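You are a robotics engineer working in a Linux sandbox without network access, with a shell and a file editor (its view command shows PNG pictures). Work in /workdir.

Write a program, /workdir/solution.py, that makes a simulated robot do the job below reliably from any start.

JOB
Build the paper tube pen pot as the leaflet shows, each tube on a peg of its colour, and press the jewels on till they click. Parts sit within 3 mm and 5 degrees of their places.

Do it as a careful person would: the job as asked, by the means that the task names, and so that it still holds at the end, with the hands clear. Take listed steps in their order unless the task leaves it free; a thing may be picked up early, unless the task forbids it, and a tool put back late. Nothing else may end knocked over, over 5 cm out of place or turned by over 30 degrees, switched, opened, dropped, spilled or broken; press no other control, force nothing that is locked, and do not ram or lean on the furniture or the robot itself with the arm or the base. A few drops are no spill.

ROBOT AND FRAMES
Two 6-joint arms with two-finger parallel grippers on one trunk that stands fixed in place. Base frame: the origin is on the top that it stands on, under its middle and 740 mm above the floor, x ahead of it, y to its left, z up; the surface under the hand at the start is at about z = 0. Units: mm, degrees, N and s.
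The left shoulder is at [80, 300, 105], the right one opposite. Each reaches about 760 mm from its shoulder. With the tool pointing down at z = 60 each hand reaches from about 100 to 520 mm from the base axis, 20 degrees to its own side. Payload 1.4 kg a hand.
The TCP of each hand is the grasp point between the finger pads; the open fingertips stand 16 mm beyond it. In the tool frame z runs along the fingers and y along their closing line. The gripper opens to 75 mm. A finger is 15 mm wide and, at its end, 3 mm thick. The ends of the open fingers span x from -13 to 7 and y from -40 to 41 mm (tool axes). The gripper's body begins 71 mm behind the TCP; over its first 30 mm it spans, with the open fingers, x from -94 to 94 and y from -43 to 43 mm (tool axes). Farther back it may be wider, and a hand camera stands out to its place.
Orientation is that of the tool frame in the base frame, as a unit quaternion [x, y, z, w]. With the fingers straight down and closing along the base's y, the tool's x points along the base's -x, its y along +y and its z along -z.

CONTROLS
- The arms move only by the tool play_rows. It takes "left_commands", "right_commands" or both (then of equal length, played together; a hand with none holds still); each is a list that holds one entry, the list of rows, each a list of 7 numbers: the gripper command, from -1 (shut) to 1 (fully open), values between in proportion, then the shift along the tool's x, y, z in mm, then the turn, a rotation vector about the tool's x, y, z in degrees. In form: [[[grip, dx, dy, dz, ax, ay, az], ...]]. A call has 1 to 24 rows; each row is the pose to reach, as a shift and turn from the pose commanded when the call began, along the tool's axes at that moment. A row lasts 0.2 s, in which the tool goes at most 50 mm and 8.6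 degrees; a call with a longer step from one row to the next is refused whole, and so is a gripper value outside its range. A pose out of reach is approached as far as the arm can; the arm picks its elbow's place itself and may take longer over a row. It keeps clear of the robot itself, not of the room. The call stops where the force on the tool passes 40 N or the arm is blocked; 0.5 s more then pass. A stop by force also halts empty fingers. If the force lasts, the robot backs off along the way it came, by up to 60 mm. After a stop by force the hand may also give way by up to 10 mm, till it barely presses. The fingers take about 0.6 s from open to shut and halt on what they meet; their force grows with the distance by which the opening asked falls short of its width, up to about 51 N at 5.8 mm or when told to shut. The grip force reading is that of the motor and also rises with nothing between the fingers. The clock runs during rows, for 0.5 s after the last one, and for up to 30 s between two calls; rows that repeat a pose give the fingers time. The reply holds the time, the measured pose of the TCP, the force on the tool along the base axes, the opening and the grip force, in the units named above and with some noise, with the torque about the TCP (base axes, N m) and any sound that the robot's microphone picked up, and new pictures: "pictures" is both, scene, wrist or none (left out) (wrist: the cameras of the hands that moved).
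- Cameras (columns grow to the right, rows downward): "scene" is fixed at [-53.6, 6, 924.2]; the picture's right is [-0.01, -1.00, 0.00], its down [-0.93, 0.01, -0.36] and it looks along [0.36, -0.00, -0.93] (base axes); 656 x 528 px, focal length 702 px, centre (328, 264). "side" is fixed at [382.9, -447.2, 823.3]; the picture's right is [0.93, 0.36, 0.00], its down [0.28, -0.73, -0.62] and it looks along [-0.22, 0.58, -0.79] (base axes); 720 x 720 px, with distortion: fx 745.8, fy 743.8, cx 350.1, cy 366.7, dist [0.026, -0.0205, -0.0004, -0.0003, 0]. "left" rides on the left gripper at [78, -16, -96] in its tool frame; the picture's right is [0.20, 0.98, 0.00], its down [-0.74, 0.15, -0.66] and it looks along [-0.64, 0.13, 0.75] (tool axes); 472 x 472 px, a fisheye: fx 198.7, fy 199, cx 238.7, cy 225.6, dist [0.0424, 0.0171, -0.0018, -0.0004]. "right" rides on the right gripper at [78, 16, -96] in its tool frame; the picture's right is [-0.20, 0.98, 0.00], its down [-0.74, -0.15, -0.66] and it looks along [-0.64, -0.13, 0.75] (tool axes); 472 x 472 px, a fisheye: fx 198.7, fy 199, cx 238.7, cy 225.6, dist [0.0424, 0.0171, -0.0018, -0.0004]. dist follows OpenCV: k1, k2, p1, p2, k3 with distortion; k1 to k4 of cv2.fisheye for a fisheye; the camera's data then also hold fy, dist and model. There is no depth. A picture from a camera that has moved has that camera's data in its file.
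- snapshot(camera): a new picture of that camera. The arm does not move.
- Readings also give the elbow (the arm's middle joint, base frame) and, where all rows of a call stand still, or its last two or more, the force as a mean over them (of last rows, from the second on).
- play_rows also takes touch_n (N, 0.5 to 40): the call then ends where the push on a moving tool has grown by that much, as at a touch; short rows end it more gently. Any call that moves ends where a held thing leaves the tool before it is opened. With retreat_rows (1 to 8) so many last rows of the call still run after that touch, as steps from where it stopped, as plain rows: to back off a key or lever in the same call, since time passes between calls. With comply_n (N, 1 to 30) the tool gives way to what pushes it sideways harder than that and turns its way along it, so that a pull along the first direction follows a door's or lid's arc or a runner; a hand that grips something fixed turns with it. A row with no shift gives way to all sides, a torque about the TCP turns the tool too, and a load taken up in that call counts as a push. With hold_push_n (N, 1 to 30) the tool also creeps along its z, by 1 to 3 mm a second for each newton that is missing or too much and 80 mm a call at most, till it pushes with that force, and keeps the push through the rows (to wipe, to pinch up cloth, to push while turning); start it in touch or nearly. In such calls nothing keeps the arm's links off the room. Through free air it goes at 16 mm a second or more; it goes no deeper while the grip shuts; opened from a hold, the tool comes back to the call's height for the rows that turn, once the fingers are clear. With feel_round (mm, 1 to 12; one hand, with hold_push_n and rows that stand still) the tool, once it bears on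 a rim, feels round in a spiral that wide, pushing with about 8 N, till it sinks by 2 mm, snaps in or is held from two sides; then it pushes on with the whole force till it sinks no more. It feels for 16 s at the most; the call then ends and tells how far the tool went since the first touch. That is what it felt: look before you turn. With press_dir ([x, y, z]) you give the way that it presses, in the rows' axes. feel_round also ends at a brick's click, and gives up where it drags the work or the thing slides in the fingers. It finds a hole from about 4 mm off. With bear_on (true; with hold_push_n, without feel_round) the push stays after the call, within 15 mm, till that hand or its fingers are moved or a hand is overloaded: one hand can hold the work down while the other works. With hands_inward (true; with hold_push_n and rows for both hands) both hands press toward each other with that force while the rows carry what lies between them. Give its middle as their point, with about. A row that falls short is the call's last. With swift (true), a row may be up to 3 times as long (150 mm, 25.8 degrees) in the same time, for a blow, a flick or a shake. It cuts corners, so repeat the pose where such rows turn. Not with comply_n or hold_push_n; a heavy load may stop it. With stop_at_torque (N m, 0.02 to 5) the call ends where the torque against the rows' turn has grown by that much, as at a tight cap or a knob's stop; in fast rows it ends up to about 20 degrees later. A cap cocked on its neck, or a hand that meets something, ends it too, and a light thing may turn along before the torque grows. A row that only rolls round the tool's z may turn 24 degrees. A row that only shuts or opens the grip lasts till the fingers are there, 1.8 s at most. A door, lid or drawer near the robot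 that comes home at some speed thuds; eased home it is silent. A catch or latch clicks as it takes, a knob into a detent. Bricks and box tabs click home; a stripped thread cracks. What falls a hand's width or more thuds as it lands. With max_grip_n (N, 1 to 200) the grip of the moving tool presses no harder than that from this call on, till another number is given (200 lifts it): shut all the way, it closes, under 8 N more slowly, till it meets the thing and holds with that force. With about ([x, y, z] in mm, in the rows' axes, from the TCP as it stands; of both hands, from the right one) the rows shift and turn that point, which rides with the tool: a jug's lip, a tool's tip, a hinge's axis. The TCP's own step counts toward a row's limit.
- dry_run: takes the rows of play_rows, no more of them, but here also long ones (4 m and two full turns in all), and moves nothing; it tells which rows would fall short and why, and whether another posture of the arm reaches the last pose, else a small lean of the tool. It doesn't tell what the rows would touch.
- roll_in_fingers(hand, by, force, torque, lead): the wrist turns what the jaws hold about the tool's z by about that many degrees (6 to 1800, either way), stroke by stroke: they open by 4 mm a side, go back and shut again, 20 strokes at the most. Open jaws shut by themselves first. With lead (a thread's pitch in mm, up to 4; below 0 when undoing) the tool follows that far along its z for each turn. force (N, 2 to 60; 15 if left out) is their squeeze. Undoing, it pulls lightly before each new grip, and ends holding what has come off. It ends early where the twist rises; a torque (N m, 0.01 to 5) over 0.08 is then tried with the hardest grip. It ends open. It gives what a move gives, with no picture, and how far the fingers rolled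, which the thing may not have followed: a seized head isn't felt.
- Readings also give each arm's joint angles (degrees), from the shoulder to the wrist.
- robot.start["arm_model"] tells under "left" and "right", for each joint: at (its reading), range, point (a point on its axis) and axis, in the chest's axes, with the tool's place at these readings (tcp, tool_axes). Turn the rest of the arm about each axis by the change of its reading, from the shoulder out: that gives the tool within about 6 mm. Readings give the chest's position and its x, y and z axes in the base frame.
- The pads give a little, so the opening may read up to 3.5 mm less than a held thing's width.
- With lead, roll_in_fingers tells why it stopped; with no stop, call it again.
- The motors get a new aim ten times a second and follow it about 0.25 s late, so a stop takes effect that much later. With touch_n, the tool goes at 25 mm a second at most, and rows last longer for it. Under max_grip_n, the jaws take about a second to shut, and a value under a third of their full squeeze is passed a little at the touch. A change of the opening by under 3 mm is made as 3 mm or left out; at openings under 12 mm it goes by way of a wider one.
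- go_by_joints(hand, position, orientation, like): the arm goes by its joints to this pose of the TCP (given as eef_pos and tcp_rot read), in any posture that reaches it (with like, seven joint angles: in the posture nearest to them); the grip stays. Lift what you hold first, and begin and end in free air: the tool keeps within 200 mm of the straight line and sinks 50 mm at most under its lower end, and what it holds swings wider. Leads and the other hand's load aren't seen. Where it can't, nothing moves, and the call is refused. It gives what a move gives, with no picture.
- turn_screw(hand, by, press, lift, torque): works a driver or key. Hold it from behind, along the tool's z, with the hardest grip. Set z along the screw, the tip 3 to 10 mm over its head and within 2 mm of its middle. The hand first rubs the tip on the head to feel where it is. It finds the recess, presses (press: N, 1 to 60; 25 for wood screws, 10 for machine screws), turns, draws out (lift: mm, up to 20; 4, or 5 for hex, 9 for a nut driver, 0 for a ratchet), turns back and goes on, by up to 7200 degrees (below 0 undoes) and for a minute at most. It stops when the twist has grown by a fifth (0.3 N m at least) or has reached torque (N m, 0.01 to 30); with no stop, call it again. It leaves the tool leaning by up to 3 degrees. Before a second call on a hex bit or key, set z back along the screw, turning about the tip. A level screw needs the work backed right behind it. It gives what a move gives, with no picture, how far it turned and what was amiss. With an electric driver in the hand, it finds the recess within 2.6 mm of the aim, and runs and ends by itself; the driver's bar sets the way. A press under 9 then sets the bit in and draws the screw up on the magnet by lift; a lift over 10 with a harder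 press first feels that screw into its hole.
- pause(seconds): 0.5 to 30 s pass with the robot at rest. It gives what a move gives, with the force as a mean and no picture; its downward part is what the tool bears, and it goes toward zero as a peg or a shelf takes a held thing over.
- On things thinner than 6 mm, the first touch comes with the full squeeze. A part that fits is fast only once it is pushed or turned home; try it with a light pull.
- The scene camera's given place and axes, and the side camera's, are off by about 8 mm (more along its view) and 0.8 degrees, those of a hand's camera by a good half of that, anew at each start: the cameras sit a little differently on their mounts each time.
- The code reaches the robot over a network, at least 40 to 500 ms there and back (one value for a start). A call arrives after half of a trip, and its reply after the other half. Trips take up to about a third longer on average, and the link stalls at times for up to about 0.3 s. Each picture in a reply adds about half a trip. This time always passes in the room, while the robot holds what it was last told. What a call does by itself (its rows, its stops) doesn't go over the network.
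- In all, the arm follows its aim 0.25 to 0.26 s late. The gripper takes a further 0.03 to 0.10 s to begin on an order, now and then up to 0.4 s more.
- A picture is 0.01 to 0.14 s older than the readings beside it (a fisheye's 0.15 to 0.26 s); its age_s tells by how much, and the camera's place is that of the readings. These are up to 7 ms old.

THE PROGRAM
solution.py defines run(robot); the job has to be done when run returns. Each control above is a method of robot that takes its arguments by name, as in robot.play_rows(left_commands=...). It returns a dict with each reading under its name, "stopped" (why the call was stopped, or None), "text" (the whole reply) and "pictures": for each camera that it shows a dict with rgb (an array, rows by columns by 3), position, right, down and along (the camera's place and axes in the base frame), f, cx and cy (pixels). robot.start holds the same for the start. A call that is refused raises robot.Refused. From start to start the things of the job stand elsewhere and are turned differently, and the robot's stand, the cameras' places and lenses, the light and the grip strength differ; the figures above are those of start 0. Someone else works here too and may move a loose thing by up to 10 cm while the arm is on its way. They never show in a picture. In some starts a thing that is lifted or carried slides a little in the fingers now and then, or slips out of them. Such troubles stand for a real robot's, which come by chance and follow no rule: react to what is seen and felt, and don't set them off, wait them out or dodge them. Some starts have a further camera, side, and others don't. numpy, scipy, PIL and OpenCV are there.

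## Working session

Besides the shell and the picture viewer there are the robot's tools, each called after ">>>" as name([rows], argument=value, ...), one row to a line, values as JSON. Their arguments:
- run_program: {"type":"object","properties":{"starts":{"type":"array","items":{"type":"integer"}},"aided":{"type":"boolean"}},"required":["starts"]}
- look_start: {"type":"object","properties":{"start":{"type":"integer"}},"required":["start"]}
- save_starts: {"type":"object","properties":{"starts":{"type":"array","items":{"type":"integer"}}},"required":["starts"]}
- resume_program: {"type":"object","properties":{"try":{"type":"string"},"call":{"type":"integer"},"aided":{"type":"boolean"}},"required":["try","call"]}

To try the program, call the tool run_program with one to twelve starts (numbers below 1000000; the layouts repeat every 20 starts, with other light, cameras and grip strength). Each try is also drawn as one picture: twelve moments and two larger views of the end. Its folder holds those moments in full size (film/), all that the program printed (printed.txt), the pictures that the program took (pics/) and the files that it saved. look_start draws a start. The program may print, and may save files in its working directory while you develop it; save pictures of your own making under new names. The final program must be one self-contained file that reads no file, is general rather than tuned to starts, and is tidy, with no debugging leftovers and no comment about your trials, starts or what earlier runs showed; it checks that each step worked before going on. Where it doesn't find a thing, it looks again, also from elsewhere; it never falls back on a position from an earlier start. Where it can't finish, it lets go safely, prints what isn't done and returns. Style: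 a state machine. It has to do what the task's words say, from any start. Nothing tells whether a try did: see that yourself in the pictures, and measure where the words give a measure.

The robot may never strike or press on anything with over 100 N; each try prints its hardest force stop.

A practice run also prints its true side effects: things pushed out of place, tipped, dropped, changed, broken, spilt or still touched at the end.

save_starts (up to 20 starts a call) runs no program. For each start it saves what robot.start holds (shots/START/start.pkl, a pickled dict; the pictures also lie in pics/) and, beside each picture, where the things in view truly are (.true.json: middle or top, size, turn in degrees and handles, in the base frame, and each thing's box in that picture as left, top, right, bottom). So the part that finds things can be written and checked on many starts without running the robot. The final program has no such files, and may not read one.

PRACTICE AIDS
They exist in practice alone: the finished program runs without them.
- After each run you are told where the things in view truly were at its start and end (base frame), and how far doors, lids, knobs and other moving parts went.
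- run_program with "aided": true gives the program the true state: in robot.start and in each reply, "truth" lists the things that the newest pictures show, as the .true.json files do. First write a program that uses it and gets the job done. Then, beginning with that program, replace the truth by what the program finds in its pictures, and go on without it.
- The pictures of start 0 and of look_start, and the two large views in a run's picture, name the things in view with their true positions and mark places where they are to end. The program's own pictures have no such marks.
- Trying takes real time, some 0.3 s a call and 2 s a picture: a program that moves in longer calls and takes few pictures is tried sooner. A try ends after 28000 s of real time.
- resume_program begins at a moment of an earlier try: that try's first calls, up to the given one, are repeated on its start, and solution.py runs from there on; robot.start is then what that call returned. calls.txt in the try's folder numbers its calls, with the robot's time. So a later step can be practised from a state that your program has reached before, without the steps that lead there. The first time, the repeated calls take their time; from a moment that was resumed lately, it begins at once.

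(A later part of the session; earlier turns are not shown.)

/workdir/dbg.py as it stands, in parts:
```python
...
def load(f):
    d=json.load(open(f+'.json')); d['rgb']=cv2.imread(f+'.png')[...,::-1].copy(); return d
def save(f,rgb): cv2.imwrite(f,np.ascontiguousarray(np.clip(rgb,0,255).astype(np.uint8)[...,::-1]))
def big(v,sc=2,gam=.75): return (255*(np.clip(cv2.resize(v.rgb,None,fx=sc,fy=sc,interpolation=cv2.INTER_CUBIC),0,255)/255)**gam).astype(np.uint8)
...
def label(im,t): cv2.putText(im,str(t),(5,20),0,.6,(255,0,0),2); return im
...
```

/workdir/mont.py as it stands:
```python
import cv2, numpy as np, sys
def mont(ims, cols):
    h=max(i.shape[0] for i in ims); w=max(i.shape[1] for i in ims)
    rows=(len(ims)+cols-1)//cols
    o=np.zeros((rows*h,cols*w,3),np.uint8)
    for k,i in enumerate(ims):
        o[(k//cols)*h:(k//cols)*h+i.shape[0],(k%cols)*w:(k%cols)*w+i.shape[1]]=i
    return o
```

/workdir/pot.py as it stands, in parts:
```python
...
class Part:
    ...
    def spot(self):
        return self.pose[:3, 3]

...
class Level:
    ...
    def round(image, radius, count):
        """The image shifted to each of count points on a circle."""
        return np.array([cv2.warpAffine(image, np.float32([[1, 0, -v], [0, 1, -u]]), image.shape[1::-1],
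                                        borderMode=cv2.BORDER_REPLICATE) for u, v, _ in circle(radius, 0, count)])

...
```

View /workdir/runs/036_start167/film.png

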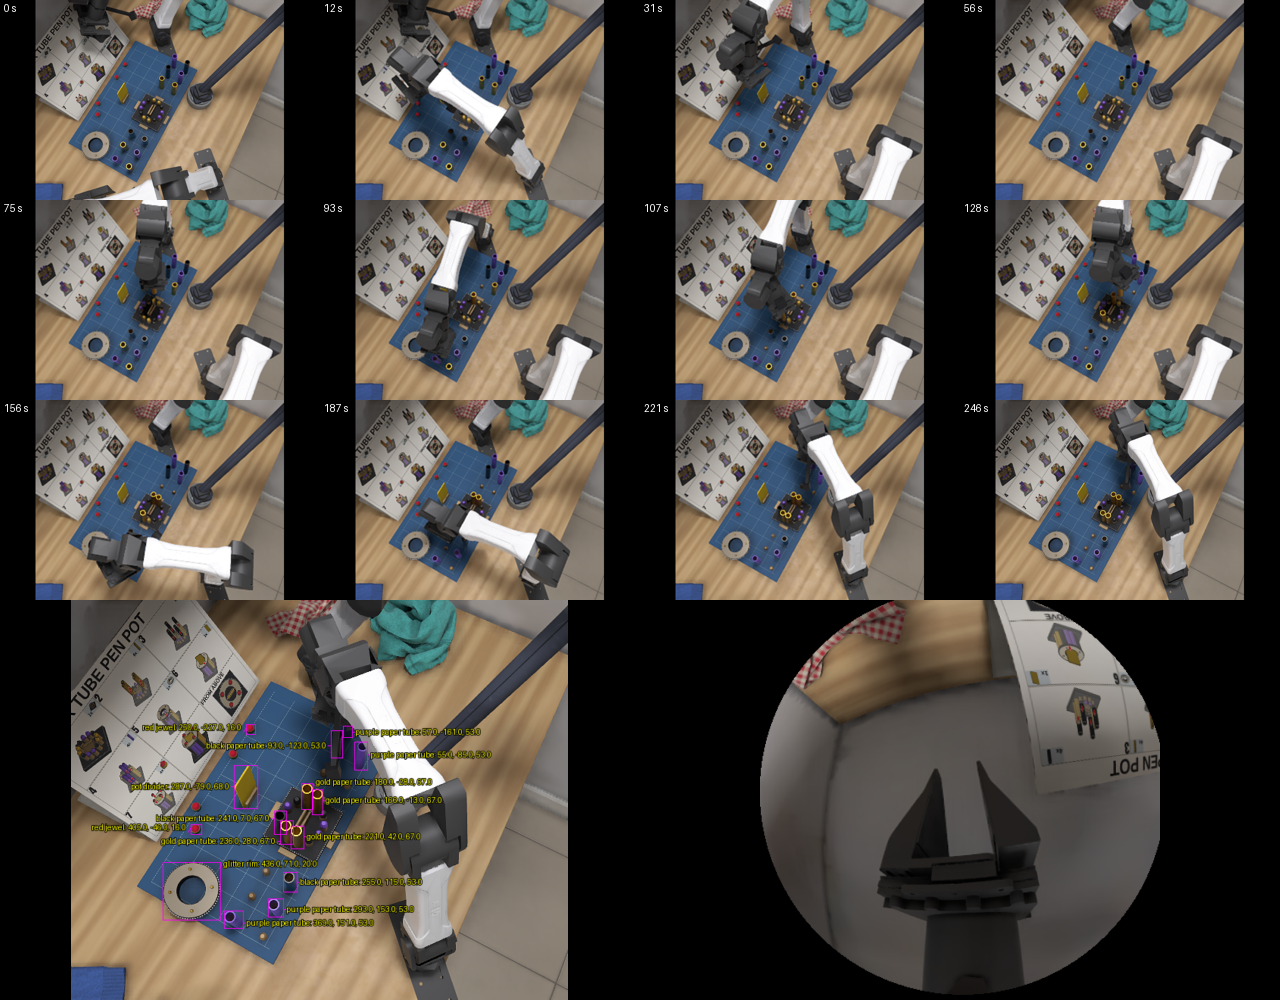

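View /workdir/runs/036_start171/film.png

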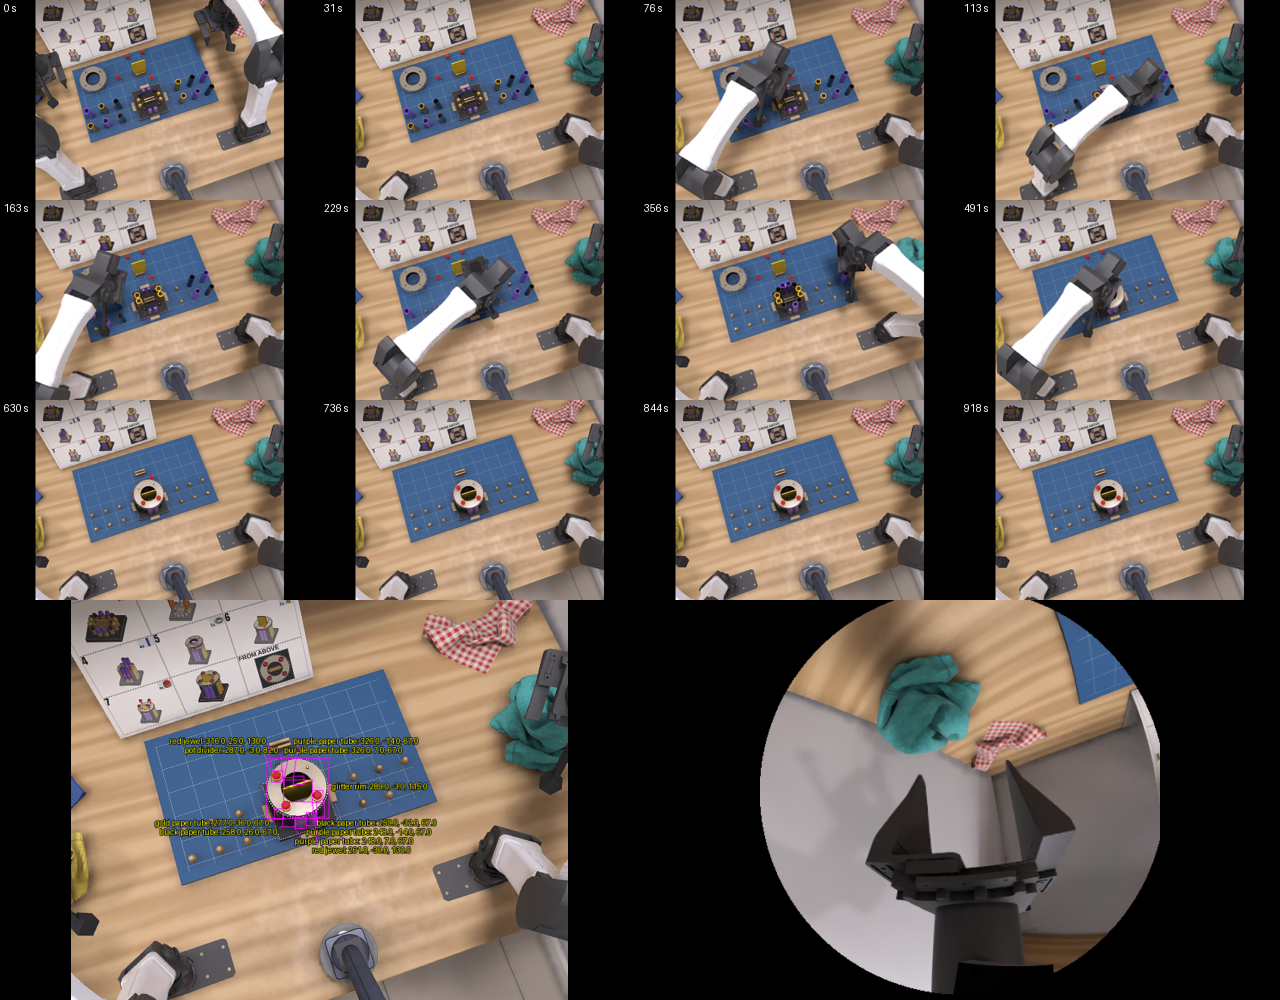

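```bash
cd /workdir && cat > t54.py <<'E'
import sys
from dbg import *
from pot import *
L=pickle.load(open(f'runs/{sys.argv[1]}/log.pkl','rb')); ims=[]
for i in map(int,sys.argv[2].split(',')):
    v=L[i][1]; v.rgb=cv2.imdecode(v.rgb,1).astype(np.float32)
    if v.tool is None: continue
    im=big(v,1,.7); ims.append(label(im,i))
    (base,parts,fx),k,held=L[i][4:7]; print(i,[(p.spot.round(),p.placed) for p in parts if p.name=='jewel' and not p.placed])
while len(ims)%4: ims.append(ims[0]*0)
save('v/a.png',np.vstack([np.hstack(ims[i:i+4]) for i in range(0,len(ims),4)]))
E
python t54.py 036_start171 287,288,346,347,348,349,350,351,352,353,355,356
```

```text
287 [(array([ 88., -37.,   8.]), False), (array([206., -37.,   8.]), False)]
288 [(array([ 88., -37.,   8.]), False), (array([209., -38.,   8.]), False)]
346 []
347 []
348 []
349 []
350 []
351 []
352 []
353 []
355 [(array([70., 25.,  8.]), False)]
356 [(array([70., 25.,  8.]), False)]
```

View /workdir/v/a.png

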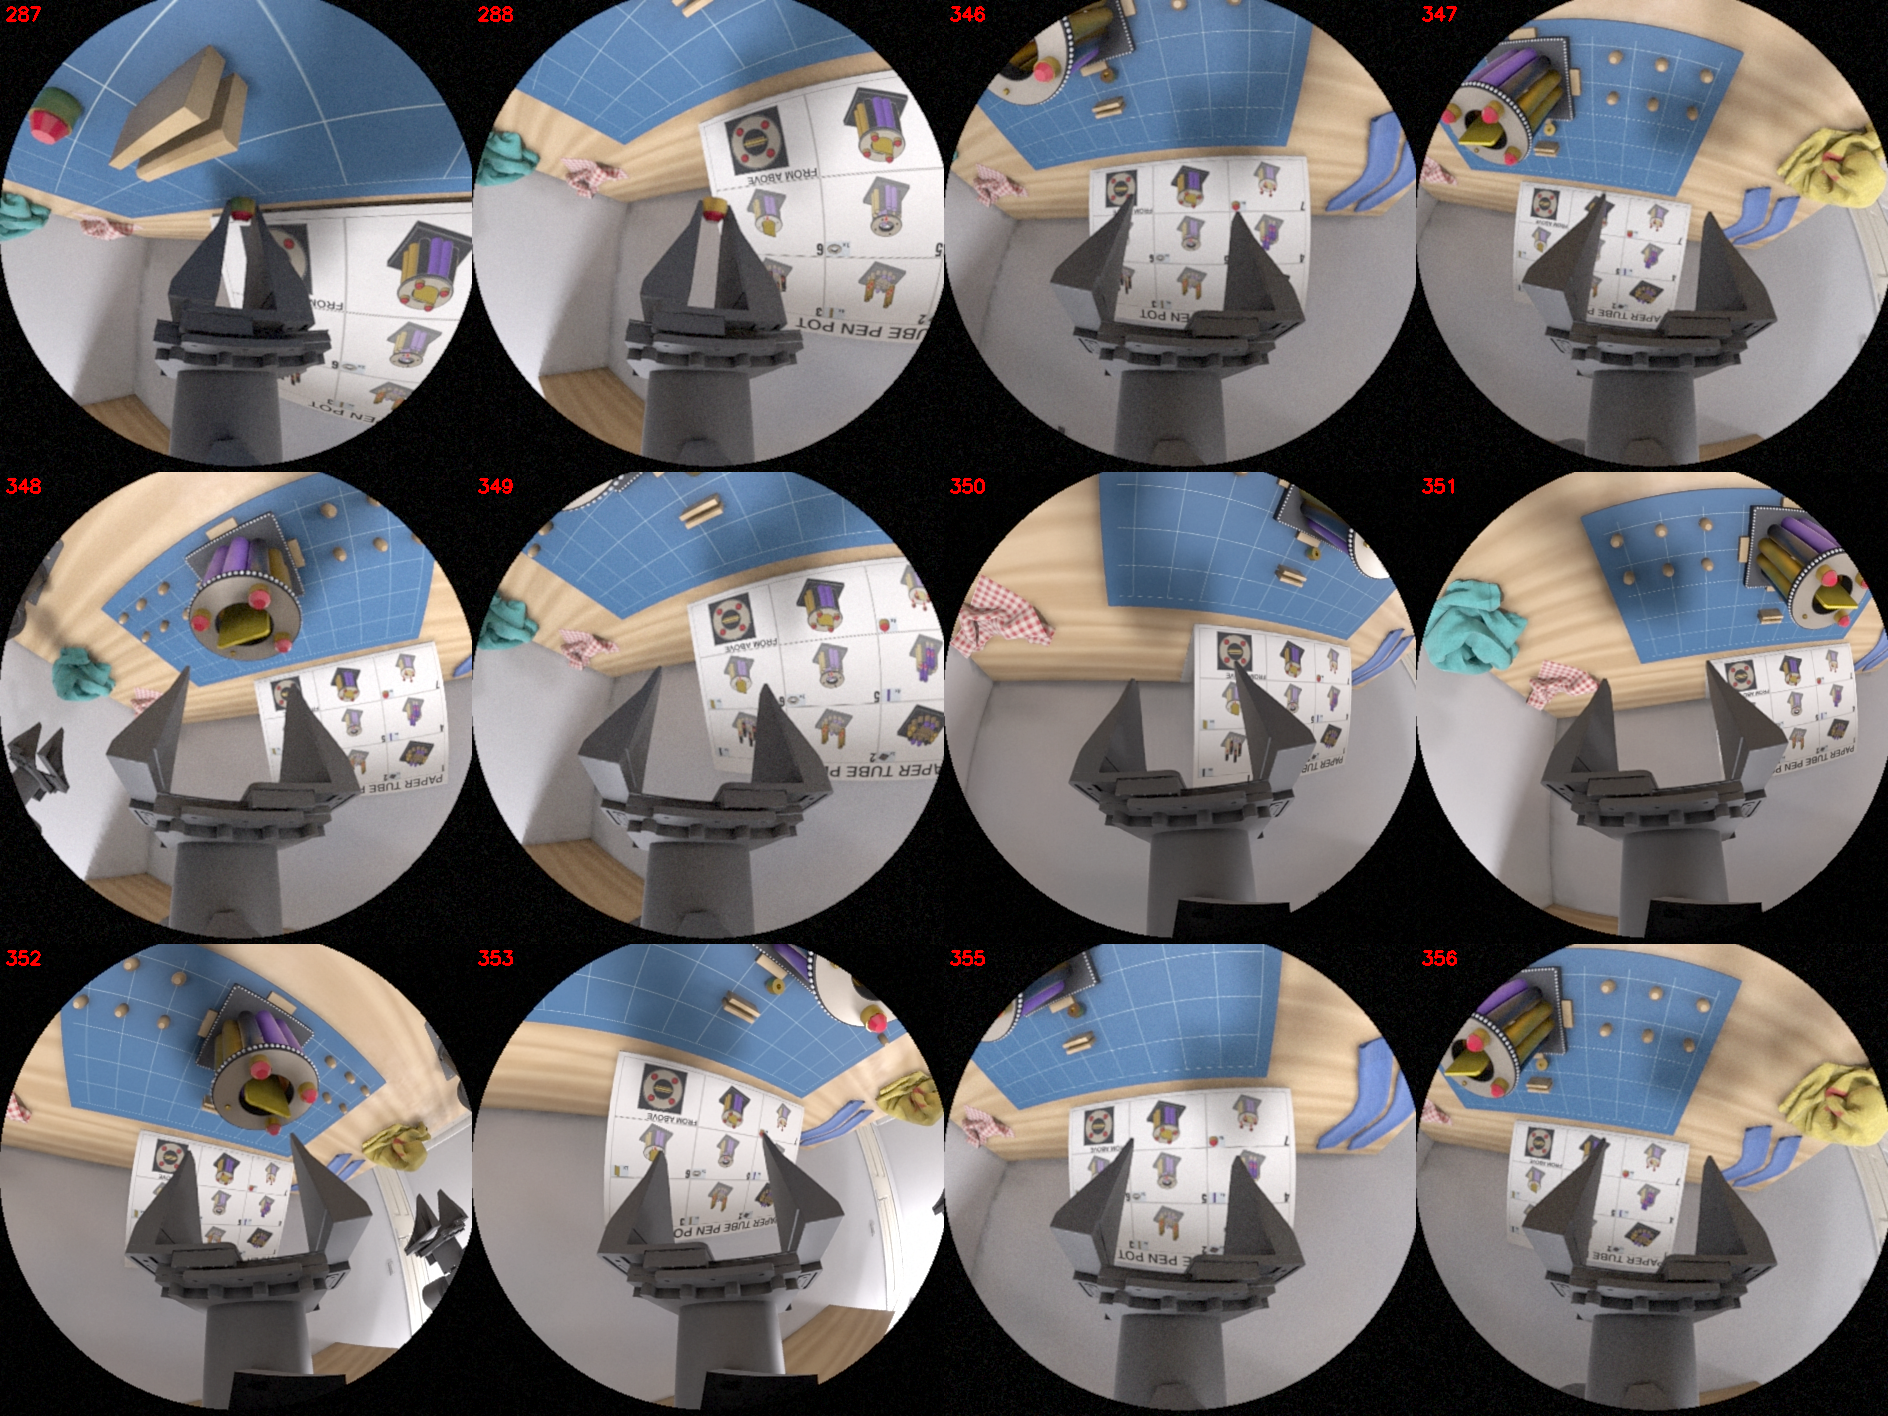

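```bash
cd /workdir && ls && wc -l p[0-9]_*.py
```

```text
__pycache__
bak
bak2
build.sh
dbg.py
dev_solution.py
drops.py
ex.py
ex2.py
ex3.py
fake.py
fcams.pkl
held.pkl
held_set.py
hs.py
lib0.py
mats.pkl
mont.py
p1_core.py
p2_arm.py
p3_parts.py
p4_space.py
p5_see.py
p6_job.py
p7_old.txt
p7_states.py
pics
pot.py
runs
shots
solution.py
start0
summ.py
t1.py
t10.py
t11.py
t12.py
t13.py
t14.py
t15.py
t16.py
t17.py
t18.py
t19.py
t2.py
t20.py
t21.py
t22.py
t23.py
t24.py
t25.py
t26.py
t27.py
t28.py
t29.py
t3.py
t30.py
t31.py
t32.py
t33.py
t34.py
t35.py
t36.py
t37.py
t38.py
t39.py
t4.py
t40.py
t41.py
t42.py
t43.py
t44.py
t45.py
t46.py
t47.py
t48.py
t49.py
t5.py
t50.py
t51.py
t52.py
t53.py
t54.py
t6.py
t7.py
t8.py
t9.py
tests.py
v
vis0.py
   381 p1_core.py
   241 p2_arm.py
   216 p3_parts.py
   154 p4_space.py
   370 p5_see.py
    89 p6_job.py
   639 p7_states.py
  2090 total
```

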